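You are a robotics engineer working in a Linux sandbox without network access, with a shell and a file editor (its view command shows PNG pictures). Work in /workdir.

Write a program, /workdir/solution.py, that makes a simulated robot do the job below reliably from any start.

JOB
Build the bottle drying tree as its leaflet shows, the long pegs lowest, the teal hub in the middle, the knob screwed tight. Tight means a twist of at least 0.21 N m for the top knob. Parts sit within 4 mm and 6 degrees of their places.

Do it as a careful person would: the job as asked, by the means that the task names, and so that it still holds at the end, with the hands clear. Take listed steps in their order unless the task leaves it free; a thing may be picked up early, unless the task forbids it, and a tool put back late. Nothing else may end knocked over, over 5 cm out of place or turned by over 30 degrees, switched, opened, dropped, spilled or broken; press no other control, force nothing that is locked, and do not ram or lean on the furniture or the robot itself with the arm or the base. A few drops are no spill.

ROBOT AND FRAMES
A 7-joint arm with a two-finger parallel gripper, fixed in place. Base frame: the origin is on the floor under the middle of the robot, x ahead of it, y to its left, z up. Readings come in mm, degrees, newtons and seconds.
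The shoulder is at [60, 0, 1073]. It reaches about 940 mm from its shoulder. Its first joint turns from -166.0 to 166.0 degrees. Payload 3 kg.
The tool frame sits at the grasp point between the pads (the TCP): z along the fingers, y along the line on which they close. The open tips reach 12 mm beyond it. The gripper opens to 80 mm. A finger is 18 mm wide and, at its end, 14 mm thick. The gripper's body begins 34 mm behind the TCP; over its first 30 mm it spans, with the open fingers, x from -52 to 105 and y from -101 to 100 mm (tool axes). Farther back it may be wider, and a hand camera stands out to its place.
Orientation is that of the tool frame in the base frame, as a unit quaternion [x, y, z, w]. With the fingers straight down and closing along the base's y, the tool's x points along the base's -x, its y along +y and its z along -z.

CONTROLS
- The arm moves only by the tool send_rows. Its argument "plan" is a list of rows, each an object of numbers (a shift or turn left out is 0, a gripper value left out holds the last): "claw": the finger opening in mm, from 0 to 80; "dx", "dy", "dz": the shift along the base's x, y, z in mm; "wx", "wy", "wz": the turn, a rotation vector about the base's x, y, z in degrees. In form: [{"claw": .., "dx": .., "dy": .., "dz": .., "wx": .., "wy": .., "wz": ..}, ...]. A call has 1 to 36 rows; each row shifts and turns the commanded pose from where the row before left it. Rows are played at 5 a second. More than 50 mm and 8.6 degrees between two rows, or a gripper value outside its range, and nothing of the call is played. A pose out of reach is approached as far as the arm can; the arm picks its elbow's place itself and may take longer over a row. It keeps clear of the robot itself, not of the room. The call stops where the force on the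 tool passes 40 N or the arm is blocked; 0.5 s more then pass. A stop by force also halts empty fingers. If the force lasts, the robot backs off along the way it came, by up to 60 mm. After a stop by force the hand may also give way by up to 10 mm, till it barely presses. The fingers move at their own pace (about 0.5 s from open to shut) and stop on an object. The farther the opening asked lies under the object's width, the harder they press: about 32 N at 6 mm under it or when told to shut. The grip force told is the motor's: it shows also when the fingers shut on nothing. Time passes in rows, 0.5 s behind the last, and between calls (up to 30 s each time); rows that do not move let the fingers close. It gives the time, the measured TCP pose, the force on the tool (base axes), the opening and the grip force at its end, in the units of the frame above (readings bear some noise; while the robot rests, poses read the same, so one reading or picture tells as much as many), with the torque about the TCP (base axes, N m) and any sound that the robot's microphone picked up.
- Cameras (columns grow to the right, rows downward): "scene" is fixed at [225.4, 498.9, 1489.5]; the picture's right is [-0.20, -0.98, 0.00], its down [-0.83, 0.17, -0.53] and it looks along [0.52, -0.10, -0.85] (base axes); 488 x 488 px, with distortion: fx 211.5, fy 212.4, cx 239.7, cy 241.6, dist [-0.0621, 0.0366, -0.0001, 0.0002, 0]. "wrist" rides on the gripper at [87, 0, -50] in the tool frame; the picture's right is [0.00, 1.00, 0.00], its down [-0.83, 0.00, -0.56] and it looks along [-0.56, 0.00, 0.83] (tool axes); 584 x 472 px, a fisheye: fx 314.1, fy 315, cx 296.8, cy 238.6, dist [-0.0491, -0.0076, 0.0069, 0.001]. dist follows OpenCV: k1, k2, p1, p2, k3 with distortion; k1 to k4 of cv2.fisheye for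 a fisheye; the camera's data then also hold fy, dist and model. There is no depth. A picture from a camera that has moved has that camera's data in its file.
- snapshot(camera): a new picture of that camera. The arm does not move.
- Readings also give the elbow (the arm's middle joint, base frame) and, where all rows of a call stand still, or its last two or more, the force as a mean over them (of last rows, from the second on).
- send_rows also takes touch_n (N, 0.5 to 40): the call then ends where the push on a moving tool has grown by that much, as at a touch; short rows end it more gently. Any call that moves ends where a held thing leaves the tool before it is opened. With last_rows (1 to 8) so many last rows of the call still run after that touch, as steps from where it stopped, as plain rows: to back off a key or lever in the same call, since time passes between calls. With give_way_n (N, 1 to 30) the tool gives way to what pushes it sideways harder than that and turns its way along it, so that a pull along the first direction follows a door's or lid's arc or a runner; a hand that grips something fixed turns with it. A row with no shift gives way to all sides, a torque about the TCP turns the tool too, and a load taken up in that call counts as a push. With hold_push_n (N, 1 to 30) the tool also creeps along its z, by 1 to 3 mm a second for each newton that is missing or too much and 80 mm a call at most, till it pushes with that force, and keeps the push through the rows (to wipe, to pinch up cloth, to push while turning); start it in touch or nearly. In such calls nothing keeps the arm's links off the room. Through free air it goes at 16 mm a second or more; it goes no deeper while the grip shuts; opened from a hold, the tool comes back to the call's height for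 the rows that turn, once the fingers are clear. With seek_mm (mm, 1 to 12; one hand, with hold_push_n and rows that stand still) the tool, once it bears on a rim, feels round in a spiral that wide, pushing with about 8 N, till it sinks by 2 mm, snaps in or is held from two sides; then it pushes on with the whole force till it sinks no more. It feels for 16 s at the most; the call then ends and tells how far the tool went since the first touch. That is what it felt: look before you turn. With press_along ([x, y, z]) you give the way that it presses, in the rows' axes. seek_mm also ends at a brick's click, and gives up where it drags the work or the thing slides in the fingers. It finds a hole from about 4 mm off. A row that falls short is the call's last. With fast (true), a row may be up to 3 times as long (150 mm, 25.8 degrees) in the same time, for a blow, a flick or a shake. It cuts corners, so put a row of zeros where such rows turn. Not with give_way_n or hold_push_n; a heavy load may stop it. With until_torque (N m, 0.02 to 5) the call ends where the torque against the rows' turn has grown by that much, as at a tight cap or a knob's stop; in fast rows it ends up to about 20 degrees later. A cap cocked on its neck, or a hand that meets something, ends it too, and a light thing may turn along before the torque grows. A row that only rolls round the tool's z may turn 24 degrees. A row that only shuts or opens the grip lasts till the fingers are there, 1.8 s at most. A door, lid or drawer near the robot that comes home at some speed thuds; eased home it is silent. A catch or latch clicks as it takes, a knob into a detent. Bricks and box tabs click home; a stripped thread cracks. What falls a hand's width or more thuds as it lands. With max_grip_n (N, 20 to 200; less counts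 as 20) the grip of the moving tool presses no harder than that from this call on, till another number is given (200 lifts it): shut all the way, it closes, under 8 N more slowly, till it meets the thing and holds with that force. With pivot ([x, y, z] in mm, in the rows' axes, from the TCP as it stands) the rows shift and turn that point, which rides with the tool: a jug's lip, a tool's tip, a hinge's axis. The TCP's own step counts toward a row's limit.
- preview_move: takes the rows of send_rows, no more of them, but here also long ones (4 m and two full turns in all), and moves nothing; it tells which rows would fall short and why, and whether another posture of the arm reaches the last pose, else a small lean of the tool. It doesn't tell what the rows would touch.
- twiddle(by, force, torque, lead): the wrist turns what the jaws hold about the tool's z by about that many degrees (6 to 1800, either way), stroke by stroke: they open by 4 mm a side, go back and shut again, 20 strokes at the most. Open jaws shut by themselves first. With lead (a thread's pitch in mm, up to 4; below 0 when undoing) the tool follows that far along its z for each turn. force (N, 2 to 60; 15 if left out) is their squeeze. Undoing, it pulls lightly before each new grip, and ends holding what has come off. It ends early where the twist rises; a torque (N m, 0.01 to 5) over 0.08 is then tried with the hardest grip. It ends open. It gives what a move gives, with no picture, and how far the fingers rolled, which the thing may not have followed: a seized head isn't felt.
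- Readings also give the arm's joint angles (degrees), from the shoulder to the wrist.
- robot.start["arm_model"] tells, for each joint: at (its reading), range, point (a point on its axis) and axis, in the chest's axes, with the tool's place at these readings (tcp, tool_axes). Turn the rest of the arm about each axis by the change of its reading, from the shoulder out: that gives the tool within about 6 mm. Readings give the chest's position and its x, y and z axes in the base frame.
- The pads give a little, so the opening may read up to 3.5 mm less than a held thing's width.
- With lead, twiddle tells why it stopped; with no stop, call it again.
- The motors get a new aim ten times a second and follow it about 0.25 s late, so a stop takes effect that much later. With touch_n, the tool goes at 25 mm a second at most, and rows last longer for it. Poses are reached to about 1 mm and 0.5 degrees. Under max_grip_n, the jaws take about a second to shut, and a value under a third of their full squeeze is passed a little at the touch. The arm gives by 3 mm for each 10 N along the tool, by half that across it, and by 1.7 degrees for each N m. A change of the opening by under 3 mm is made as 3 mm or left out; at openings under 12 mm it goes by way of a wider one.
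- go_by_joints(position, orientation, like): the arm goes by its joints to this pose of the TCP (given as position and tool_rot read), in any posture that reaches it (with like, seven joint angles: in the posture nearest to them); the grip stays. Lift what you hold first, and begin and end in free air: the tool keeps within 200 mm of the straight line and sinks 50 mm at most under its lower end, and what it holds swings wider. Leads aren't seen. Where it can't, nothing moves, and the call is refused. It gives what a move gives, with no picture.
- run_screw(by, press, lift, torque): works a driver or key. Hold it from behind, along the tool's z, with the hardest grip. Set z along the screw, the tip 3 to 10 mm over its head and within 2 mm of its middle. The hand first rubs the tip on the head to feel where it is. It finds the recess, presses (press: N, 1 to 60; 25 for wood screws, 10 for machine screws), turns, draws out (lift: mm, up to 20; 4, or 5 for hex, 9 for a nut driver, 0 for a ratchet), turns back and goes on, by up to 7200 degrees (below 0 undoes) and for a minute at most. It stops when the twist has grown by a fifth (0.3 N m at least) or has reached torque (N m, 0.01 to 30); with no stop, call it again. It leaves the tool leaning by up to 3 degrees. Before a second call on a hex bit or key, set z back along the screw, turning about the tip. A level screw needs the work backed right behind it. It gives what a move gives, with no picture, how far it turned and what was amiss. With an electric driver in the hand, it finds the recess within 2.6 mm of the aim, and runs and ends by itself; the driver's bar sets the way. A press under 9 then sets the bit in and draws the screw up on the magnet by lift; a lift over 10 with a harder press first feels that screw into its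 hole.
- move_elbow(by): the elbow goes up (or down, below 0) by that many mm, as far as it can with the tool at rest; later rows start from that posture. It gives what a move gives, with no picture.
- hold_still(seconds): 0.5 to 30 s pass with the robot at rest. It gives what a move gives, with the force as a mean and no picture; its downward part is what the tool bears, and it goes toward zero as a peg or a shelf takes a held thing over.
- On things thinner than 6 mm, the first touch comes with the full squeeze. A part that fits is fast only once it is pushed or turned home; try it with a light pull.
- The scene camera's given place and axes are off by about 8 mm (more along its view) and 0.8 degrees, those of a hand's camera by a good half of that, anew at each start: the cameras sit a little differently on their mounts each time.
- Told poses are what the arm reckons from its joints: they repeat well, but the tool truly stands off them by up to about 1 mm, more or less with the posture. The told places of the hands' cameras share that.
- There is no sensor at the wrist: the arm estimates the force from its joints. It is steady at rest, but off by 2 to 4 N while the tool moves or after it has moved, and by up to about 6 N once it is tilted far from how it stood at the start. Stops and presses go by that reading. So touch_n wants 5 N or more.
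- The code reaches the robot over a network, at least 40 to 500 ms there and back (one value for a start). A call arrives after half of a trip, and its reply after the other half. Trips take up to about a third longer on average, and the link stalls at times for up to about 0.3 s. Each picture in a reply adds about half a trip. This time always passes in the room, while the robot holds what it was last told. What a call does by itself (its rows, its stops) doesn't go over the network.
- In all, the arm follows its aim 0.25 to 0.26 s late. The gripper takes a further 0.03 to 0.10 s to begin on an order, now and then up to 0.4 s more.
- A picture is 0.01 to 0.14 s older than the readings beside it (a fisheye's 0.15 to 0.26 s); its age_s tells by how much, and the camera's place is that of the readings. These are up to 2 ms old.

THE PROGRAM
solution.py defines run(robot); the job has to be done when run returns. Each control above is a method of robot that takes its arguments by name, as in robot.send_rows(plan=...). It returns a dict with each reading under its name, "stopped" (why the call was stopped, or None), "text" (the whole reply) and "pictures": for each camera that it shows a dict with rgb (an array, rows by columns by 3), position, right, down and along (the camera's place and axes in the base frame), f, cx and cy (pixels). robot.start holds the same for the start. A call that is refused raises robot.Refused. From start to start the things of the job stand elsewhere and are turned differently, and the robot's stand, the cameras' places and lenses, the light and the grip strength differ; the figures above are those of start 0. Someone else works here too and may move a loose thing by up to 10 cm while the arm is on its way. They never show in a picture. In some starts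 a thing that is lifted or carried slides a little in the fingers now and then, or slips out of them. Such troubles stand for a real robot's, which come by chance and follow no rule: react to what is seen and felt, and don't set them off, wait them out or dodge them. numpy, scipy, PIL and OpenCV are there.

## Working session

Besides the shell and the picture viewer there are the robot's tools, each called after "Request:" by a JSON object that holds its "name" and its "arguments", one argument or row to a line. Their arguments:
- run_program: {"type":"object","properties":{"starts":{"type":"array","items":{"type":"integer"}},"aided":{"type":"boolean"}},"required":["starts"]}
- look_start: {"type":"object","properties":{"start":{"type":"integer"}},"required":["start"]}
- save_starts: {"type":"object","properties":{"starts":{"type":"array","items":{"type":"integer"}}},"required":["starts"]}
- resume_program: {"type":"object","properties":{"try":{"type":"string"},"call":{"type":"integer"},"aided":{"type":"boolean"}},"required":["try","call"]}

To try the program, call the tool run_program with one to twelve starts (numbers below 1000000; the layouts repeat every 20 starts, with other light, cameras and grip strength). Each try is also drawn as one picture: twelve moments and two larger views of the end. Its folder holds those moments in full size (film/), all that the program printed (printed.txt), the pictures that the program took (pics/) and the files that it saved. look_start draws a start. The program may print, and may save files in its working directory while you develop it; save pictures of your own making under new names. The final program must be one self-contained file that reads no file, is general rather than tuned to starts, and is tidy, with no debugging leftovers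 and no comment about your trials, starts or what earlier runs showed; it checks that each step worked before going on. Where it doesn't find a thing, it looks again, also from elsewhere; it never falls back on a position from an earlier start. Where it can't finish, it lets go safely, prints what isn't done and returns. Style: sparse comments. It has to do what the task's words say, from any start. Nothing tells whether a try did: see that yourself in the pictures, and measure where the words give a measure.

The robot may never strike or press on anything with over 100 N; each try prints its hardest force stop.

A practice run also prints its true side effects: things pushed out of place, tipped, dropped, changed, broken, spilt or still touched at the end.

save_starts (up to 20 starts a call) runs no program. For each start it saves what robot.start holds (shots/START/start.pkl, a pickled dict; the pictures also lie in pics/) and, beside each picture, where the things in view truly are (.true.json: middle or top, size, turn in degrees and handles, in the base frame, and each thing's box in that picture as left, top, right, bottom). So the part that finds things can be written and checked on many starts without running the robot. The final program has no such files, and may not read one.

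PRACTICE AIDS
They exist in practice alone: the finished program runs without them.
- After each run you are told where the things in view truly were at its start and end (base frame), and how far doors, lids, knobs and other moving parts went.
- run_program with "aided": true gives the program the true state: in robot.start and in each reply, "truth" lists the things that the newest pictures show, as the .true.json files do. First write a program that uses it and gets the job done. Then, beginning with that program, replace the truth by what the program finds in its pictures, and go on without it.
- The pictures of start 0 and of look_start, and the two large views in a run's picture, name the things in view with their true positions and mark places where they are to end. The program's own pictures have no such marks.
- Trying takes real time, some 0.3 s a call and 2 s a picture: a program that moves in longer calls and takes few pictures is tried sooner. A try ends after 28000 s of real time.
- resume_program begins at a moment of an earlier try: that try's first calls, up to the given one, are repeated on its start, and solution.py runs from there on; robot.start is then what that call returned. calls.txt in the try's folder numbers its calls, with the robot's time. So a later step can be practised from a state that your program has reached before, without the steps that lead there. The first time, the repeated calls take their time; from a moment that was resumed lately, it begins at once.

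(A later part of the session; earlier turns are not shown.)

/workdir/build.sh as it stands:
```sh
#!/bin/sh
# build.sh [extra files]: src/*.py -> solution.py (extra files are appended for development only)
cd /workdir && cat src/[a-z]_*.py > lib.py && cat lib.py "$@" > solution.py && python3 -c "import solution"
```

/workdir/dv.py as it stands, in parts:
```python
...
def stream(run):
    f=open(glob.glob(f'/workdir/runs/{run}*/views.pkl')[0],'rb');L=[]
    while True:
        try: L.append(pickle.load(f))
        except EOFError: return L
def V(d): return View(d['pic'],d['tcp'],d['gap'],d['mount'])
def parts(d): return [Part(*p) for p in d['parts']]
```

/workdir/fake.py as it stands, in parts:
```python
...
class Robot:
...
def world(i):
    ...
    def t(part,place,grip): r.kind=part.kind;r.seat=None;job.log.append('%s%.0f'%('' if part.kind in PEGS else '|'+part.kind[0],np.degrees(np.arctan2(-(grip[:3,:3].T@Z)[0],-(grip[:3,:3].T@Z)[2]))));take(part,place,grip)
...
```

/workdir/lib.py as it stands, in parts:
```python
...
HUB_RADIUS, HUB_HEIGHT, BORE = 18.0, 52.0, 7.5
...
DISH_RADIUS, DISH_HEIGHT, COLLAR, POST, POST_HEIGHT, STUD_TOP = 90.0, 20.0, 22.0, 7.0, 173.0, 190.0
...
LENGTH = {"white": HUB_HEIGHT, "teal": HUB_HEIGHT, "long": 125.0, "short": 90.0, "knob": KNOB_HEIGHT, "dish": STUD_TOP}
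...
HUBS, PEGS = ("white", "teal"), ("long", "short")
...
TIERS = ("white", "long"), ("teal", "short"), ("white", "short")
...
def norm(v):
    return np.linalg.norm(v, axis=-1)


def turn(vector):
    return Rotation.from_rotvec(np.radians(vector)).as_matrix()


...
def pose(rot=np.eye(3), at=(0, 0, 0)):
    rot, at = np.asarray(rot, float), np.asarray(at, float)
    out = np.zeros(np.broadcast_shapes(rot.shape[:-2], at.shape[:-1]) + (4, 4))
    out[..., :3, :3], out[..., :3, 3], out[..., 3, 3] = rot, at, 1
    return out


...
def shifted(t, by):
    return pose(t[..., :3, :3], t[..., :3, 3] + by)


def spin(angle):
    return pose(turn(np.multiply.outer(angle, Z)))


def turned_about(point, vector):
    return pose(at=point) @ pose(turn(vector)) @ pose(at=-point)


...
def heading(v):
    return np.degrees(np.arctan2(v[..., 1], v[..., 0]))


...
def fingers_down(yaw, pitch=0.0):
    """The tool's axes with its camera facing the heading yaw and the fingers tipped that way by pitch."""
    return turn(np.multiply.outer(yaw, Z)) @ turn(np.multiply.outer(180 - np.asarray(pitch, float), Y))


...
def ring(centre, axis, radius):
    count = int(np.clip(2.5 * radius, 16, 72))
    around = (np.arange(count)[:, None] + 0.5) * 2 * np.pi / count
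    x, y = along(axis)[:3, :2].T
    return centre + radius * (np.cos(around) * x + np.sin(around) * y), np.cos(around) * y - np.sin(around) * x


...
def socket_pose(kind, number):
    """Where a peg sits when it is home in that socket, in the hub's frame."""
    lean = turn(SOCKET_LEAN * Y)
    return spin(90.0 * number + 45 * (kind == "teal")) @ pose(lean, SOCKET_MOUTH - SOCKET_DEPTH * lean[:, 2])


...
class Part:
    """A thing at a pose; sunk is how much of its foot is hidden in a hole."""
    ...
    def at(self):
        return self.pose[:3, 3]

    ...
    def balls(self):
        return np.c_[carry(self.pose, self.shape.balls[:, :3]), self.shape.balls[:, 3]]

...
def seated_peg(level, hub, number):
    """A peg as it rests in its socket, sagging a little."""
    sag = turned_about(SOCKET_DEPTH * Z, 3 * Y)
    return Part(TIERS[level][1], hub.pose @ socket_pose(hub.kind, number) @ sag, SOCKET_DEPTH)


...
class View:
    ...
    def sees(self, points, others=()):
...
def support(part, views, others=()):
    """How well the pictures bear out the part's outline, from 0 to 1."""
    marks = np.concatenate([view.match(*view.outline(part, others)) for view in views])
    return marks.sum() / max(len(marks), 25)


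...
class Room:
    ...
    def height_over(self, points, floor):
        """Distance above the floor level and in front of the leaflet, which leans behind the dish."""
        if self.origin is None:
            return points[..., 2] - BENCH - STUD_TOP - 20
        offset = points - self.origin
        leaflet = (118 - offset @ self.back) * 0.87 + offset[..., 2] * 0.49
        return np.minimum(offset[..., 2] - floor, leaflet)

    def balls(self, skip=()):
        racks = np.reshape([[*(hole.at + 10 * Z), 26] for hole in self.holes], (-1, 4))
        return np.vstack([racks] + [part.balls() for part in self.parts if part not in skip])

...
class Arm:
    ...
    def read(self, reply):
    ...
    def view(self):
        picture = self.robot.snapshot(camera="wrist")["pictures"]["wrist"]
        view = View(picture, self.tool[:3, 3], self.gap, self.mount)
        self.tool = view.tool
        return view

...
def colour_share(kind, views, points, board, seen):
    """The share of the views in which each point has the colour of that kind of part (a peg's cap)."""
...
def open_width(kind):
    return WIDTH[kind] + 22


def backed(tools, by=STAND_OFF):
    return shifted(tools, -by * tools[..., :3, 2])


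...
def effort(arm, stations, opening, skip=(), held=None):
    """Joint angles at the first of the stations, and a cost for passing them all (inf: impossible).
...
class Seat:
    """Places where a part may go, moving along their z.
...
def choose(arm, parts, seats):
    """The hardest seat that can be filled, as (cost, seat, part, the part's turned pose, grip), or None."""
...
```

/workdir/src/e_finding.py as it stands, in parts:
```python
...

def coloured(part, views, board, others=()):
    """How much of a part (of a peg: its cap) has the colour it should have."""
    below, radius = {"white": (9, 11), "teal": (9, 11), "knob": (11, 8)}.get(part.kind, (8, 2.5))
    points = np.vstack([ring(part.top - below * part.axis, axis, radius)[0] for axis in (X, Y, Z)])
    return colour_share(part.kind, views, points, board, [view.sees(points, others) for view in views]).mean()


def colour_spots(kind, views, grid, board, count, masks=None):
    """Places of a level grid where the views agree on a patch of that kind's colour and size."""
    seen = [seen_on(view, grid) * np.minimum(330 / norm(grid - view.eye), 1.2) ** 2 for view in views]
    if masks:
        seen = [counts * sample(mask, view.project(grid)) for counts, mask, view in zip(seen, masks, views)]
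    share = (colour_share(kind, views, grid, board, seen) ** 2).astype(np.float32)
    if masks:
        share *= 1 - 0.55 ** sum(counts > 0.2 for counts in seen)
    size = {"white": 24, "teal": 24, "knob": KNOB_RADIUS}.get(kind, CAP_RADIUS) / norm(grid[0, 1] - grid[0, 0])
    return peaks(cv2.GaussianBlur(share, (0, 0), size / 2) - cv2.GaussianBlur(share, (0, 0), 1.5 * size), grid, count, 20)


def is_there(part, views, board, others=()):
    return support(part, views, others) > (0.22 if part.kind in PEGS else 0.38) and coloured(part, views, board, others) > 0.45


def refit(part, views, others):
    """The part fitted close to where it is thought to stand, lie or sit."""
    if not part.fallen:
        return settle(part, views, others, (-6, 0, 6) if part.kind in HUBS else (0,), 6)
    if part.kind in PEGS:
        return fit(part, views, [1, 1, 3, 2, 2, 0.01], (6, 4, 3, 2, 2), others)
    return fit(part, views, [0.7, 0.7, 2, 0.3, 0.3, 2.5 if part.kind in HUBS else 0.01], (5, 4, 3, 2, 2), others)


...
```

```bash
cd /workdir && cat dev_log.py dv.py t25.py t24.py; cat dev_drop.py; ls; ls runs 2>/dev/null | tail -30
```

```text
# ---- development only
import pickle,time,sys,traceback
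np.set_printoptions(suppress=True,precision=1,linewidth=200)
_T0=time.time();_VIEWS=[];_JOB=[];_TRUTH=[None]
def note(*a):
    with open('notes.txt','a') as f:
        print('%4.0f %4.0f v%d'%(time.time()-_T0,_JOB[0].arm.reply['time_s'],len(_VIEWS)-1),*[('%.2f'%x if isinstance(x,float) else x) for x in a],file=f)
def _logged_view(self):
    t=self.tool[:3,3].copy();r=self.robot.snapshot(camera='wrist');v=View(r['pictures']['wrist'],t,self.gap,self.mount);self.tool=v.tool
    j=_JOB[0];p=dict(r['pictures']['wrist']);_TRUTH[0]=r.get('truth')
    _VIEWS.append(1);pickle.dump(dict(pic=p,tcp=t,gap=self.gap,mount=self.mount.copy(),held=self.held and (self.held.kind,self.held.pose),board=j.lookout.board,back=j.room.back,
        parts=[(q.kind,q.pose,q.sunk) for q in j.room.parts],truth=r.get('truth')),open('views.pkl','ab'))
    return v
Arm.view=_logged_view
def _wrap(owner,name,after=None,before=None):
    old=owner[name] if isinstance(owner,dict) else getattr(owner,name)
    def new(*a,**k):
        if before: before(*a,**k)
        r=old(*a,**k)
        if after: after(r,*a,**k)
        return r
    if isinstance(owner,dict): owner[name]=new
    else: setattr(owner,name,new)
def _read(self,reply):
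    if _JOB:
        extra=[l for l in reply.get('text','').split('\n') if 'sound' in l or 'heard' in l];s=str(reply.get('stopped'))
        s='TOUCH' if 'as much as was asked' in s else s[:120];seat=getattr(_JOB[0],'_seat',None);h=''
        if seat and self.held:
            t=pose(Rotation.from_quat(reply['tool_rot']).as_matrix(),reply['position']);h='h=%.1f'%(((t@self.held.pose)[:3,3]-seat.places[0,:3,3])@seat.axis)
        if reply.get('stopped') or extra or 'fingers rolled' in reply: note('   !',s,h,extra or '',np.array(reply['ft_force']),np.array(reply['position']),reply['finger_gap'],reply.get('fingers rolled',''),'q3 %.0f'%reply['joint angles'][2])
_wrap(Arm,'read',before=_read)
_wrap(Job,'__init__',lambda r,s,robot:_JOB.append(s))
def _true(p):
    T=[t for t in _TRUTH[0] or [] if norm(np.array(t['centre'])-p.middle)<14 and t['name']!='drip dish']
    return 'true d%s yaw %.0f'%(np.array(T[0]['centre'])-p.middle,(T[0]['yaw']-heading(_JOB[0].room.dish.pose[:3,0])+45)%90-45) if T else ''
def _yaw(p): return '%.1f'%turn_of(p.pose[:3,:3]@_JOB[0].room.dish.pose[:3,:3].T)[2] if p.kind in HUBS and p.fallen else ''
_G=globals()
_wrap(_G,'find_in_hand',lambda f,held,view,board:note('  hand',held.kind,*(('NONE',) if f is None else (f.at-held.at,f.top-held.top,'%.2f'%support(f.placed(view.tool@f.pose),[view]),_JOB[0].arm.gap,_true(f.placed(view.tool@f.pose))))))
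_wrap(_G,'refit',lambda s,p,views,others:note('  refit',p.kind,len(views),s.middle-p.middle,'%.1f'%angle_between(s.axis,p.axis),_yaw(s),'s%.2f c%.2f'%(support(s,views,others),coloured(s,views,_JOB[0].lookout.board,others)),_true(s)))
_wrap(_G,'find_fallen',lambda p,kind,mark,*a:note('fallen',kind,mark,p and (p.middle,int(p.tilt),_true(p))))
_wrap(_G,'calibrate',lambda r,*a:note('calibrated',r[0].at,heading(r[0].pose[:3,0]),r[1]))
_wrap(Lookout,'drift',lambda r,s,v:note('  drift',r))
_wrap(Lookout,'search',lambda r,s,*a:note('searched',{k:s.missing(k) for k in NAME if s.missing(k)}),lambda s,*a:note('search'))
_wrap(Job,'take',before=lambda s,part,place,grip:note('take',part.kind,part.at,'tilt %.0f pitch %.0f'%(part.tilt,np.degrees(np.arctan2(-(grip[:3,:3].T@Z)[0],-(grip[:3,:3].T@Z)[2])))))
def _put(s,seat): s._seat=seat;note('put',type(seat).__name__,seat.places[0,:3,3]-s.room.dish.at)
def _put_done(r,s,seat): s._seat=None;note('  in at %.1f'%(((s.arm.tool@s.arm.held.pose)[:3,3]-r[:3,3])@seat.axis))
_wrap(Job,'put',_put_done,_put)
_wrap(Job,'empty_hand',before=lambda s:note('TROUBLE',repr(sys.exc_info()[1])))
_wrap(Job,'square_hub',before=lambda s,l:abs(float(_yaw(s.room.hubs[l])))>1.2 and note('  square',_yaw(s.room.hubs[l])))
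_wrap(Job,'tighten',lambda r,s:note('tightened',r))
_wrap(Job,'inspect',before=lambda s:note('inspect'))
from lib import *
import json,pickle,glob,time,sys
np.set_printoptions(suppress=True,precision=2,linewidth=170)
def loadv(p,mount,gap=80):
    c=json.load(open(p+'.json'));c['rgb']=cv2.imread(p+'.png')[:,:,::-1].copy()
    R=Rotation.from_matrix(np.column_stack([c[k] for k in ('right','down','along')])).as_matrix()@MOUNT[:3,:3].T
    return View(c,np.array(c['position'])-R@MOUNT[:3,3],gap,mount)
def rgb(v): return np.clip(v.image,0,255)[:,:,::-1]
def draw(v,P,sc=4,half=60,ctr=None,gamma=.7):
    a=v.project(P) if len(P) else np.zeros((0,2));c=np.round((a.min(0)+a.max(0))/2 if ctr is None else ctr).astype(int)
    hx,hy=(half,half) if np.isscalar(half) else half
    im=cv2.getRectSubPix(rgb(v).astype('uint8').copy(),(2*hx+1,2*hy+1),(float(c[0]),float(c[1])))
    im=cv2.resize((255*(im/255.)**gamma).astype('uint8'),None,fx=sc,fy=sc,interpolation=cv2.INTER_CUBIC)
    for q in (a-c+[hx,hy]+.5)*sc-.5: cv2.circle(im,(int(q[0]*16),int(q[1]*16)),16,(0,0,255),-1,cv2.LINE_AA,4)
    return im
def sheet(ims,cols,name='/workdir/pics/a.png'):
    h=max(i.shape[0] for i in ims);w=max(i.shape[1] for i in ims)
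    ims=[np.pad(i,((0,h-i.shape[0]),(0,w-i.shape[1]),(0,0))) for i in ims]
    while len(ims)%cols: ims.append(ims[0]*0)
    cv2.imwrite(name,np.vstack([np.hstack(ims[i:i+cols]) for i in range(0,len(ims),cols)]))
def label(im,t): cv2.putText(im,str(t),(3,14),0,.45,(0,255,255),1,cv2.LINE_AA);return im
def surveys():
    for f in sorted(glob.glob('/workdir/runs/01[23]_*/log.pkl')):
        D,L=pickle.load(open(f,'rb'));M=MOUNT.copy();T={}
        for l in L:
            for t in l[3]: T[(t['name'],tuple(np.round(np.array(t['centre'])/8)))]=t
        yield f.split('/')[-2],D,[View(l[2],l[0],l[1],M) for l in L if 'fy' in l[2] and l[2]['rgb'].shape[1]==584],list(T.values())
def stream(run):
    f=open(glob.glob(f'/workdir/runs/{run}*/views.pkl')[0],'rb');L=[]
    while True:
        try: L.append(pickle.load(f))
        except EOFError: return L
def V(d): return View(d['pic'],d['tcp'],d['gap'],d['mount'])
def parts(d): return [Part(*p) for p in d['parts']]
from dv import *
L=stream('018_start70');P=parts(L[93]);p=[q for q in P if q.kind=='short' and norm(q.middle-[524,398,935])<8][0];ims=[]
pts=np.vstack([ring(p.top-8*p.axis,a,2.5)[0] for a in (X,Y,Z)]);o=[q for q in P if q is not p]
for i in range(93,98):
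    v=V(L[i]);s=v.sees(pts,o);print(i,s.mean(),(v.tint(pts)-L[i]['board']).mean(0),sample(v.image,v.project(pts)).mean(0),L[i]['board'])
    ims.append(draw(v,pts,3,50))
sheet(ims,5)
from fake import *
def restore(run,i,layout):
    L=stream(run);job=world(layout);room=job.room;P=parts(L[i]);room.dish=P[0];room.origin=P[0].at;room.back=L[i]['back']
    room.holes=[p for p in parts(L[10]) if p.sunk==25];room.loose=P[1:];return job
if __name__=='__main__':
    job=restore('018_start68',73,8);arm=job.arm;room=job.room
    p=[p for p in room.loose if p.tilt>80][0];print(p.at,p.top,room.dish.at)
    rack=job.parking('short');hub=[h for h in room.loose if h.kind=='white'][-1]
    for g,c in grips_for('short',True)[22:]:
        o='%4.0f back %.1f'%(np.degrees(np.arctan2(-(g[:3,:3].T@Z)[0],-(g[:3,:3].T@Z)[2])),norm(g[:2,3]))
        print(o,'take %.0f'%ways_to_take(arm,p,g)[2].min(),'rack %.0f'%rack.ways_in(arm,g)[3].min(),[ '%.0f'%Seat('short',hub.pose@socket_pose('white',n),24,12).ways_in(arm,g)[3].min() for n in range(4)])
    for d in (25,35,45,55,65,75):
        print(d,['%.0f'%ways_to_take(arm,p,backed(pose(fingers_down(0,pi),(90-d)*Z),b))[2].min() for pi,b in ((90,7),(-90,7),(78,8.6),(-78,8.6),(68,9.4),(-68,9.4))])

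def run(robot):
    job=Job(robot);job.find_base();job.survey();arm=job.arm;room=job.room
    rng=np.random.default_rng(int(abs(room.dish.at[0]*1000))%100000)
    for kind in ('long','long','short','short','short','knob','teal','white','white'):
        try:
            if kind in PEGS: seat=Seat(kind,job.hub_seat(int(kind=='short')).pose@socket_pose('white',int(rng.integers(4))),24)
            elif kind=='knob': seat=Seat('knob',shifted(room.dish.pose,178*Z),12)
            else: seat=job.hub_seat(2)
            job.take(*choose(arm,[p for p in job.loose if p.kind==kind],[seat])[2:])
            homes,stops,q,cost=seat.ways_in(arm,inverse(arm.held.pose))
            best=np.argmin(cost+0.03*abs(q-arm.joints).sum(1))
            path=arm.paced(list(arm.route(job.tool_for(homes[best],seat.entry+HOVER),arm.gap)),32)
            n=int(rng.uniform(.1,.8)*len(path));path=path[:n+3]
            before=np.concatenate([arm.tool[None],path[:-1]])
            moves=np.c_[path[:,:3,3]-before[:,:3,3],turn_of(path[:,:3,:3]@np.swapaxes(before[:,:3,:3],1,2))]
            rows=[dict(zip(("dx","dy","dz","wx","wy","wz"),m.tolist())) for m in moves]
            rows[n]['claw']=WIDTH[kind]+12.
            for i in range(0,len(rows),36): arm.read(robot.send_rows(plan=rows[i:i+36]))
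            arm.held=None;note('dropped',kind,arm.tool[:3,3]);arm.move(shifted(arm.tool,40*Z),claw=70)
        except Trouble as t: note('TROUBLE',str(t));arm.held=None
    T={}
    for right in (-270,-100,100,270):
        arm.look_at(job.spot(right,-70),350,heading(room.back),-10)
        for t in robot.snapshot(camera='wrist').get('truth',[]): T[tuple(np.round(np.array(t['centre'])/6))]=t
    note('close')
    for t in T.values():
        c=np.array(t['centre'])
        if t['name']!='drip dish' and c[2]>730 and (t['tilt']>5 or 'long' not in t['name'] and 'short' not in t['name']):
            note('thing',t['name'],c,t['tilt'],t['yaw'])
            try:
                for yaw,pitch in ((0,-25),(-60,0),(60,0)): arm.look_at(c+rng.normal(0,8,3),200,heading(room.back)+yaw,pitch)
            except Trouble as e: note('TROUBLE',str(e))
a.txt
b.txt
build.sh
cal.pkl
dev_drop.py
dev_log.py
dev_survey.py
dv.py
explore_011.py
fake.py
fit.py
geo.py
lib.py
m1.py
m2.py
m3.py
mv.py
nt.sh
pics
runs
sheet.py
shots
solution.py
src
src_old
start0
t1.py
t10.py
t11.py
t12.py
t13.py
t14.py
t15.py
t16.py
t17.py
t18.py
t19.py
t2.py
t20.py
t21.py
t22.py
t23.py
t24.py
t25.py
t3.py
t4.py
t5.py
t6.py
t7.py
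t8.py
t9.py
tab.py
w8.py
015_start41
015_start42
015_start43
015_start44
015_start45
015_start46
015_start47
015_start48
015_start49
015_start50
015_start51
015_start52
016_start53
016_start54
016_start55
016_start56
016_start57
017_start43
018_start60
018_start61
018_start62
018_start63
018_start64
018_start65
018_start66
018_start67
018_start68
018_start69
018_start70
018_start71
```

```bash
cd /workdir && grep -h "refit" runs/018_*/notes.txt | awk '{k=$5; s="";c=""; for(i=1;i<=NF;i++){ if($i ~ /^s[0-9-]/) s=substr($i,2); if($i ~ /^c[0-9]/) c=substr($i,2)}; print k,s,c}' > /tmp/sc.txt; python3 - <<'E'
import numpy as np
R=[l.split() for l in open('/tmp/sc.txt')]
for k in ('white','teal','long','short','knob'):
    a=np.array([[float(r[1]),float(r[2])] for r in R if r[0]==k])
    print(k,len(a),'s',np.percentile(a[:,0],[0,2,10,50,90]).round(2),'c',np.percentile(a[:,1],[0,2,10,50,90]).round(2))
    print('  low:',[tuple(x) for x in a.tolist() if x[1]<0.55 or x[0]<(0.3 if k in('long','short') else 0.42)][:60])
E
cat fake.py
```

```text
white 165 s [0.01 0.03 0.64 0.76 0.9 ] c [0.   0.23 0.37 0.49 0.98]
  low: [(0.11, 0.33), (0.05, 0.33), (0.05, 0.3), (0.08, 0.41), (0.06, 0.53), (0.03, 0.65), (0.8, 0.49), (0.72, 0.4), (0.73, 0.44), (0.71, 0.46), (0.68, 0.46), (0.82, 0.52), (0.76, 0.52), (0.76, 0.52), (0.72, 0.37), (0.83, 0.43), (0.78, 0.46), (0.74, 0.42), (0.72, 0.42), (0.76, 0.46), (0.66, 0.24), (0.84, 0.53), (0.7, 0.53), (0.73, 0.46), (0.63, 0.37), (0.75, 0.42), (0.64, 0.43), (0.67, 0.4), (0.83, 0.49), (0.7, 0.51), (0.75, 0.54), (0.83, 0.44), (0.72, 0.44), (0.73, 0.38), (0.71, 0.44), (0.64, 0.48), (0.8, 0.54), (0.71, 0.54), (0.74, 0.32), (0.69, 0.54), (0.76, 0.54), (0.86, 0.46), (0.84, 0.4), (0.85, 0.41), (0.72, 0.45), (0.75, 0.44), (0.84, 0.54), (0.75, 0.49), (0.84, 0.48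), (0.73, 0.54), (0.77, 0.53), (0.82, 0.44), (0.78, 0.47), (0.63, 0.44), (0.8, 0.42), (0.74, 0.38), (0.72, 0.47), (0.85, 0.5), (0.74, 0.53), (0.7, 0.54)]
teal 85 s [0.61 0.65 0.68 0.76 0.87] c [0.12 0.19 0.36 0.45 0.84]
  low: [(0.82, 0.36), (0.75, 0.48), (0.8, 0.46), (0.73, 0.46), (0.72, 0.47), (0.74, 0.36), (0.78, 0.39), (0.79, 0.47), (0.75, 0.33), (0.77, 0.44), (0.68, 0.42), (0.76, 0.38), (0.69, 0.4), (0.64, 0.47), (0.61, 0.12), (0.65, 0.44), (0.8, 0.36), (0.75, 0.49), (0.72, 0.43), (0.75, 0.42), (0.69, 0.33), (0.76, 0.46), (0.81, 0.41), (0.75, 0.44), (0.67, 0.19), (0.78, 0.41), (0.74, 0.44), (0.82, 0.36), (0.72, 0.43), (0.74, 0.47), (0.73, 0.47), (0.66, 0.43), (0.83, 0.38), (0.71, 0.48), (0.74, 0.45), (0.75, 0.44), (0.72, 0.4), (0.82, 0.41), (0.8, 0.52), (0.8, 0.4), (0.72, 0.34), (0.75, 0.46), (0.73, 0.4), (0.81, 0.4), (0.78, 0.49), (0.72, 0.22), (0.81, 0.47), (0.76, 0.39), (0.71, 0.43), (0.82, 0.19), (0.76, 0.53), (0.66, 0.4), (0.67, 0.39), (0.65, 0.44), (0.74, 0.47), (0.77, 0.39), (0.75, 0.44), (0.76, 0.46), (0.71, 0.45), (0.69, 0.42)]
long 148 s [0.35 0.43 0.54 0.67 0.8 ] c [0.73 0.92 0.97 1.   1.  ]
  low: []
short 319 s [-0.2   0.48  0.53  0.67  0.8 ] c [0.   0.19 0.55 1.   1.  ]
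  low: [(0.92, 0.16), (0.76, 0.51), (0.74, 0.52), (0.82, 0.12), (0.64, 0.51), (0.9, 0.32), (0.86, 0.34), (0.77, 0.54), (0.57, 0.39), (0.57, 0.38), (0.55, 0.46), (0.9, 0.03), (0.69, 0.51), (0.61, 0.49), (0.61, 0.51), (0.95, 0.11), (0.6, 0.24), (0.66, 0.54), (0.57, 0.36), (0.55, 0.32), (0.54, 0.43), (0.57, 0.35), (0.54, 0.32), (0.54, 0.42), (-0.2, 0.0), (0.08, 0.0), (0.08, 0.0), (0.57, 0.38), (0.54, 0.34), (0.54, 0.44)]
knob 59 s [0.03 0.05 0.7  0.77 0.84] c [0.   0.   0.58 0.76 1.  ]
  low: [(0.71, 0.5), (0.03, 0.0), (0.07, 0.0), (0.05, 0.0), (0.75, 0.49)]
# kinematic stand-in for the robot: exercises planning and the job's logic without pictures
from dv import *
import lib
class Robot:
    class Refused(Exception): pass
    def __init__(s,i):
        s.start=pickle.load(open(f'shots/{i}/start.pkl','rb'));s.T={}
        for cam in ['scene','wrist']:
            for t in json.load(open(f'shots/{i}/pics/000_{cam}.true.json'))['things']: s.T[(t['name'],tuple(t['centre']))]=t
        s.tool=pose(Rotation.from_quat(s.start['tool_rot']).as_matrix(),s.start['position']);s.gap=80;s.q=np.array(s.start['joint angles']);s.rows=0;s.seat=None;s.kind=None
    def reply(s,stopped=None): return {'tool_rot':Rotation.from_matrix(s.tool[:3,:3]).as_quat(),'position':s.tool[:3,3].copy(),'finger_gap':s.gap,'joint angles':s.q,'stopped':stopped,'fingers rolled':50}
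    def send_rows(s,plan,**o):
        arm=s.job.arm;st=None
        for r in plan:
            d=np.array([r[k] for k in('dx','dy','dz')]);w=np.array([r[k] for k in('wx','wy','wz')]);assert norm(d)<50 and norm(w)<8.6,(d,w);s.rows+=1
            s.tool=pose(turn(w)@s.tool[:3,:3],s.tool[:3,3]+d)
            if 'claw' in r: s.gap=r['claw'] or WIDTH[s.kind]
            if 'touch_n' not in o: s.q=arm.kinematics.solve(s.tool[None],(s.q*[1,1,0,1,1,1,1])[None],4)[0][0]
            elif arm.held and s.seat:
                p=arm.held.placed(s.tool@arm.held.pose)
                h=p.lowest-BENCH if isinstance(s.seat,Rest) else (p.at-s.seat.places[0,:3,3])@s.seat.axis-7*(p.kind=='knob')
                if h<0: s.tool=shifted(s.tool,-h*s.seat.axis);st='touch';break
        s.q=arm.kinematics.solve(s.tool[None],(s.q*[1,1,0,1,1,1,1])[None],8)[0][0]
        return s.reply('torque' if 'until_torque' in o else st)
    def twiddle(s,**o): s.gap=46;s.tool=shifted(s.tool,-7*Z);return s.reply('twist')
def world(i):
    r=Robot(i);job=r.job=Job(r);room=job.room;L=job.lookout
    for t in r.T.values():
        k={'long peg':'long','short peg':'short','top knob':'knob'}.get(t['name']) or ('teal' if t['size'][0]<80 else 'white')
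        if t['name']!='drip dish': L.record(Part(k,shifted(spin(t['yaw']),np.r_[t['centre'][:2],762]),25*(k in PEGS)))
    room.dish=Part('dish',shifted(spin(45.),np.mean([p.at for p in room.loose if p.kind=='long'],0)+[237,-169,0]));room.back=unit([1,1,0]);room.origin=room.dish.at
    L.find_base=lambda:None;L.search=lambda *a:None;L.sight=lambda p,v=():p;L.drift=lambda v:0*Z;job.arm.view=lambda:None
    job.log=[];take,put=job.take,job.put
    def t(part,place,grip): r.kind=part.kind;r.seat=None;job.log.append('%s%.0f'%('' if part.kind in PEGS else '|'+part.kind[0],np.degrees(np.arctan2(-(grip[:3,:3].T@Z)[0],-(grip[:3,:3].T@Z)[2]))));take(part,place,grip)
    def p(seat):
        r.seat=seat;h=put(seat);z=((r.tool@job.arm.held.pose)-h)[2,3]
        job.log[-1]+=('>rest' if isinstance(seat,Rest) else '>rack' if h[2,3]<770 else '(%d)'%z if z>1 and seat.kind in HUBS else '');r.seat=None;return h
    job.take,job.put=t,p;eh=job.empty_hand
    def e(): job.log.append('TROUBLE:'+str(sys.exc_info()[1]));eh()
    job.empty_hand=e
    return job
lib.find_in_hand=lambda h,v,b:h;lib.refit=lambda p,v,o:p
if __name__=='__main__':
    ch=lib.choose
    for i in map(int,sys.argv[1:]):
        job=world(i);t0=time.time()
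        def c(arm,parts,seats):
            p=ch(arm,parts,seats)
            if arm.room.planned: job.log.append('[%s d%.0f %s]'%(seats[0].kind[0],norm(parts[0].at-arm.room.dish.at),p and '%d/%d'%(p[0],ways_to_take(arm,p[2],p[4])[2].min())))
            elif p and p[0]>55: job.log.append('c%d'%p[0])
            return p
        lib.choose=c
        try: job.build()
        except Trouble as e: job.log.append('FAIL '+str(e))
        print(i,'r%.0f'%norm((job.room.dish.at-job.arm.kinematics.shoulder)[:2]),' '.join(job.log),'rows',job.robot.rows,'t%.0f'%(time.time()-t0),flush=True)
```

```bash
cd /workdir && cat > t26.py <<'E'
from dv import *
def col(kind,part,views,board,others,par):
    below,radius=par
    points=np.vstack([ring(part.top-below*part.axis,axis,radius)[0] for axis in (X,Y,Z)])
    seen=[v.sees(points,others) for v in views];n=np.any(seen,0).sum()
    return colour_share(kind,views,points,board,seen).sum()/max(n,8),n/len(points)
PAR={'hub':[(9,11),(9,14),(5,14)],'peg':[(8,2.5),(7.5,4),(7.5,5)],'knob':[(11,8),(11,10),(9,11)]}
OTHER={'white':'teal','teal':'white','long':'short','short':'long','knob':'white'}
R={}
for s in range(60,72):
    L=stream(f'018_start{s}')
    for d in L[12::2]:
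        if d['board'] is None: continue
        v=V(d);P=parts(d)
        for p in P[1:]:
            if norm(p.top-v.eye)>270: continue
            o=[q for q in P if q is not p and norm(q.at-p.at)<190]
            if d['held']: o.append(Part(d['held'][0],v.tool@d['held'][1]))
            if support(p,[v],o)<0.45: continue
            g='hub' if p.kind in HUBS else 'peg' if p.kind in PEGS else 'knob'
            for par in PAR[g]:
                c,n=col(p.kind,p,[v],d['board'],o,par);c2,_=col(OTHER[p.kind],p,[v],d['board'],o,par)
                if n>0.2: R.setdefault((p.kind,p.at[2]>770,par),[]).append((c,c2,s))
for k in sorted(R):
    a=np.array(R[k]);print(k,len(a),np.percentile(a[:,0],[0,1,3,10,50]),'other',np.percentile(a[:,1],[50,90,99,100]))
E
time python3 t26.py
```

```text
('knob', np.False_, (9, 11)) 100 [0.69 0.71 0.76 0.9  1.  ] other [0.   0.07 0.23 0.25]
('knob', np.False_, (11, 8)) 99 [0.73 0.77 0.79 0.91 1.  ] other [0.   0.05 0.16 0.2 ]
('knob', np.False_, (11, 10)) 100 [0.72 0.73 0.76 0.91 1.  ] other [0.   0.05 0.2  0.22]
('knob', np.True_, (9, 11)) 45 [0.51 0.55 0.6  0.71 0.94] other [0.04 0.2  0.41 0.45]
('knob', np.True_, (11, 8)) 45 [0.6  0.64 0.68 0.82 1.  ] other [0.   0.12 0.31 0.34]
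('knob', np.True_, (11, 10)) 45 [0.59 0.62 0.66 0.82 0.97] other [0.01 0.12 0.33 0.36]
('long', np.False_, (7.5, 4)) 72 [0.73 0.75 0.85 0.91 1.  ] other [0. 0. 0. 0.]
('long', np.False_, (7.5, 5)) 72 [0.77 0.78 0.84 0.91 1.  ] other [0. 0. 0. 0.]
('long', np.False_, (8, 2.5)) 72 [0.66 0.73 0.9  0.96 1.  ] other [0. 0. 0. 0.]
('long', np.True_, (7.5, 4)) 332 [0.21 0.74 0.89 0.95 1.  ] other [0. 0. 0. 0.]
('long', np.True_, (7.5, 5)) 335 [0.   0.68 0.78 0.87 0.99] other [0. 0. 0. 0.]
('long', np.True_, (8, 2.5)) 329 [0.   0.65 0.89 0.96 1.  ] other [0. 0. 0. 0.]
('short', np.False_, (7.5, 4)) 367 [0.24 0.72 0.89 0.99 1.  ] other [0. 0. 0. 0.]
('short', np.False_, (7.5, 5)) 369 [0.28 0.75 0.89 0.99 1.  ] other [0. 0. 0. 0.]
('short', np.False_, (8, 2.5)) 364 [0.12 0.74 0.96 1.   1.  ] other [0. 0. 0. 0.]
('short', np.True_, (7.5, 4)) 326 [0.   0.36 0.55 0.67 0.91] other [0. 0. 0. 0.]
('short', np.True_, (7.5, 5)) 328 [0.   0.3  0.56 0.66 0.86] other [0. 0. 0. 0.]
('short', np.True_, (8, 2.5)) 323 [0.   0.16 0.44 0.64 1.  ] other [0. 0. 0. 0.]
('teal', np.False_, (5, 14)) 35 [0.76 0.8  0.88 0.9  1.  ] other [0.   0.06 0.11 0.13]
('teal', np.False_, (9, 11)) 35 [0.66 0.72 0.83 0.87 1.  ] other [0.   0.06 0.16 0.19]
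('teal', np.False_, (9, 14)) 36 [0.74 0.79 0.88 0.92 1.  ] other [0.   0.05 0.12 0.14]
('teal', np.True_, (5, 14)) 62 [0.39 0.52 0.62 0.78 0.92] other [0.05 0.15 0.31 0.32]
('teal', np.True_, (9, 11)) 60 [0.47 0.64 0.85 0.93 0.98] other [0.01 0.03 0.12 0.15]
('teal', np.True_, (9, 14)) 65 [0.41 0.64 0.81 0.89 0.97] other [0.02 0.07 0.18 0.19]
('white', np.False_, (5, 14)) 90 [0.88 0.92 0.95 0.98 1.  ] other [0. 0. 0. 0.]
('white', np.False_, (9, 11)) 91 [0.88 0.9  0.93 0.97 0.99] other [0. 0. 0. 0.]
('white', np.False_, (9, 14)) 91 [0.88 0.89 0.91 0.96 0.99] other [0. 0. 0. 0.]
('white', np.True_, (5, 14)) 122 [0.11 0.8  0.84 0.93 0.99] other [0.   0.   0.01 0.87]
('white', np.True_, (9, 11)) 120 [0.03 0.75 0.82 0.91 0.99] other [0.   0.   0.03 0.95]
('white', np.True_, (9, 14)) 135 [0.12 0.74 0.78 0.9  0.98] other [0.   0.   0.01 0.85]
real	0m47.518s
user	0m46.874s
sys	0m0.788s
```

```bash
cd /workdir; grep -il "slip\|left the\|leaves" runs/*/notes.txt runs/*/printed.txt 2>/dev/null; grep -h -i -B3 -A1 "slipped" runs/01[4-8]*/notes.txt | cut -c1-220 | head -80
```

```text
runs/015_start44/notes.txt
runs/018_start68/notes.txt
 498  250 v37 plan 1 1 11.96 -10.00
 518  269 v39   hand short [ 0.2  0.3 -0.2] [ 0.1  0.7 -0.2] 0.74 11.80
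 523  272 v39    ! stopped in row 11: the held thing left the tool; the commanded pose is now the measured one ['heard: thud'] [-0.5  0.1 -0.9] [575.2 347.  977.8] 0.00
 524  272 v40 TROUBLE the short peg slipped out of the fingers
 538  285 v44 lost 0
--
 906  524 v63   hand short [-0.  -0.1  0.4] [ 0.  -0.6  0.5] 0.71 12.00 true d[ 0.6  1.2 -0.2] yaw -1
 906  524 v63 put Seat [ 17.8  18.2 137.3]
 912  524 v63    ! stopped in row 12: the held thing left the tool; the commanded pose is now the measured one h=18.3 ['heard: thud'] [ 0.  -0.4 -0.6] [ 645.2  339.7 1010.7] 0.00  q3 -8
 912  528 v63 TROUBLE Trouble('the short peg slipped out of the fingers')
 912  528 v63 search
```

```bash
cd /workdir && python3 - <<'E'
import re
p='src/e_finding.py';s=open(p).read()
old=s[s.index('def coloured('):s.index('def colour_spots(')]
new='''def coloured(part, views, board, others=()):
    """How much of what shows of a part (of a peg: its cap) has the colour it should have."""
    below, radius = {"white": (9, 11), "teal": (9, 11), "knob": (11, 8)}.get(part.kind, (7.5, 4))
    points = np.vstack([ring(part.top - below * part.axis, axis, radius)[0] for axis in (X, Y, Z)])
    seen = [view.sees(points, others) for view in views]
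    return colour_share(part.kind, views, points, board, seen).sum() / max(np.any(seen, 0).sum(), 10)


'''
s=s.replace(old,new)
old=s[s.index('def is_there('):s.index('def refit(')]
new='''def is_there(part, views, board, others=()):
    """Glare can bleach a peg's cap, so a clear outline makes up for a weak colour."""
    outline, colour = support(part, views, others), coloured(part, views, board, others)
    if part.kind in PEGS:
        return outline > 0.22 and colour > (0.15 if outline > 0.45 else 0.45)
    return outline > 0.38 and colour > 0.45


'''
s=s.replace(old,new)
open(p,'w').write(s)
E
./build.sh dev_log.py
cat > t27.py <<'E'
from fake import *
rng=np.random.default_rng(int(sys.argv[1]))
def stage(job,tiers,extra):
    room=job.room
    for level in range(tiers):
        kind,pk=TIERS[level];hub=Part(kind,shifted(room.dish.pose,(COLLAR+level*HUB_HEIGHT)*Z));room.hubs.append(hub);room.loose.remove([p for p in room.loose if p.kind==kind][0])
        for n in range(4 if level<tiers-1 else extra):
            room.pegs[level,n]=seated_peg(level,hub,n);room.loose.remove([p for p in room.loose if p.kind==pk][0])
def lying(job,kind,r,inside):
    room=job.room
    for _ in range(500):
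        a=rng.uniform(0,360);mid=room.dish.at+turn(a*Z)[:,0]*r+(10 if inside else 6.2)*Z;ax=turn(rng.uniform(0,360)*Z)[:,0]
        p=Part(kind,pose(turn(heading(ax)*Z)@turn(90*Y),mid-LENGTH[kind]/2*ax));b=p.balls();d=norm((b[:,:3]-room.dish.at)[:,:2])
        if inside and (d.max()>78 or d.min()<26) or not inside and d.min()<97: continue
        if room.height_over(b[:,:3],-99).min()<8: continue
        B=room.balls([room.dish])
        if (cdist(b[:,:3],B[:,:3])-B[:,3]).min()>6: return p
def G(kind,ds,pb): return [backed(pose(fingers_down(0,s*pi),(LENGTH[kind]-d)*Z),b) for d in ds for pi,b in pb for s in ((1,-1))]
def feas(arm,p,grips,skew=0):
    tools=np.array([p.pose@spin(a)@g for g in grips for a in (0,180)])
    tools=tools[tools[:,2,2]<0]
    if skew: tools=np.concatenate([[turned_about(t[:3,3],s*skew*Z)@t for t in tools] for s in (1,-1)])
    op=open_width(p.kind)+(12 if skew else 0)
    q,c=effort(arm,[tools,backed(tools),backed(tools,22)],op,[p])
    return c.min()
for r,inside in ((45,1),(60,1),(110,0),(125,0),(145,0),(170,0),(200,0)):
    rows=[]
    for n in range(14):
        job=world(rng.integers(20));t=int(rng.integers(1,4));stage(job,t,int(rng.integers(0,4)));kind=TIERS[t-1][1]
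        job.room.loose.remove([p for p in job.room.loose if p.kind==kind][0])
        p=lying(job,kind,r,inside)
        if p is None: continue
        job.room.loose.append(p);arm=job.arm
        ds=np.arange(25,LENGTH[kind]-9,13.5)
        a=G(kind,[25],[(90,7),(78,8.6),(68,9.4)]);b=G(kind,ds,[(90,7),(78,8.6),(68,9.4)]);c=G(kind,np.r_[7,ds],[(90,7),(78,8.6),(68,9.4),(55,11.6)])
        row=[feas(arm,p,a),feas(arm,p,b),feas(arm,p,c),min(feas(arm,p,c),feas(arm,p,c,20),feas(arm,p,c,40))]
        job.room.pegs={};row+=[feas(arm,p,c),min(feas(arm,p,c),feas(arm,p,c,20),feas(arm,p,c,40))]
        rows.append(np.isfinite(row))
    print(r,len(rows),np.mean(rows,0),flush=True)
E
(time python3 t27.py 1) 2>&1 | tail -12
```

```text
45 14 [0. 0. 0. 0. 0. 0.]
60 10 [0. 0. 0. 0. 0. 0.]
110 14 [0.14 0.14 0.36 0.43 0.57 0.79]
125 14 [0.14 0.29 0.43 0.57 0.71 0.93]
145 14 [0.29 0.57 0.57 0.93 0.86 1.  ]
170 14 [0.5  0.79 0.93 1.   1.   1.  ]
200 14 [0.5  0.86 0.93 0.93 0.93 0.93]

real	0m19.468s
user	0m19.485s
sys	0m0.064s
```

```bash
cd /workdir && cat > t28.py <<'E'
from fake import *
exec(open('t27.py').read().split('for r,inside')[0].split('\n',2)[2])
for lay in (0,3,6,8,11,14):
    job=world(lay);room=job.room;spare={k:[p for p in room.loose if p.kind==k][0] for k in PEGS};stage(job,3,4);o=[]
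    for key in list(room.pegs):
        peg=room.pegs.pop(key);hub=room.hubs[key[0]];room.loose.append(spare[peg.kind])
        p=choose(job.arm,[spare[peg.kind]],[Seat(peg.kind,hub.pose@socket_pose(hub.kind,key[1]),24,12)])
        room.loose.remove(spare[peg.kind]);room.pegs[key]=peg;o.append('%3.0f'%p[0] if p else '  -')
    print(lay,' '.join(o),flush=True)
E
time python3 t28.py 1
```

```text
0   -  12  87  13   -  12  11   -  29  10  12   8
3   -  10   -  11  15  14  13  14  13   9  13   7
6   -  25  40  14   -   9  19   -  49  12  11   7
8   -  11  90  12   -  13  12   -  20   9  13   8
11   -  12  57  14   -  14  10   -  31   9  13  10
14   -  11  69  11  24  13  16  14  14  11  14   9
real	1m27.371s
user	1m27.435s
sys	0m0.104s
```

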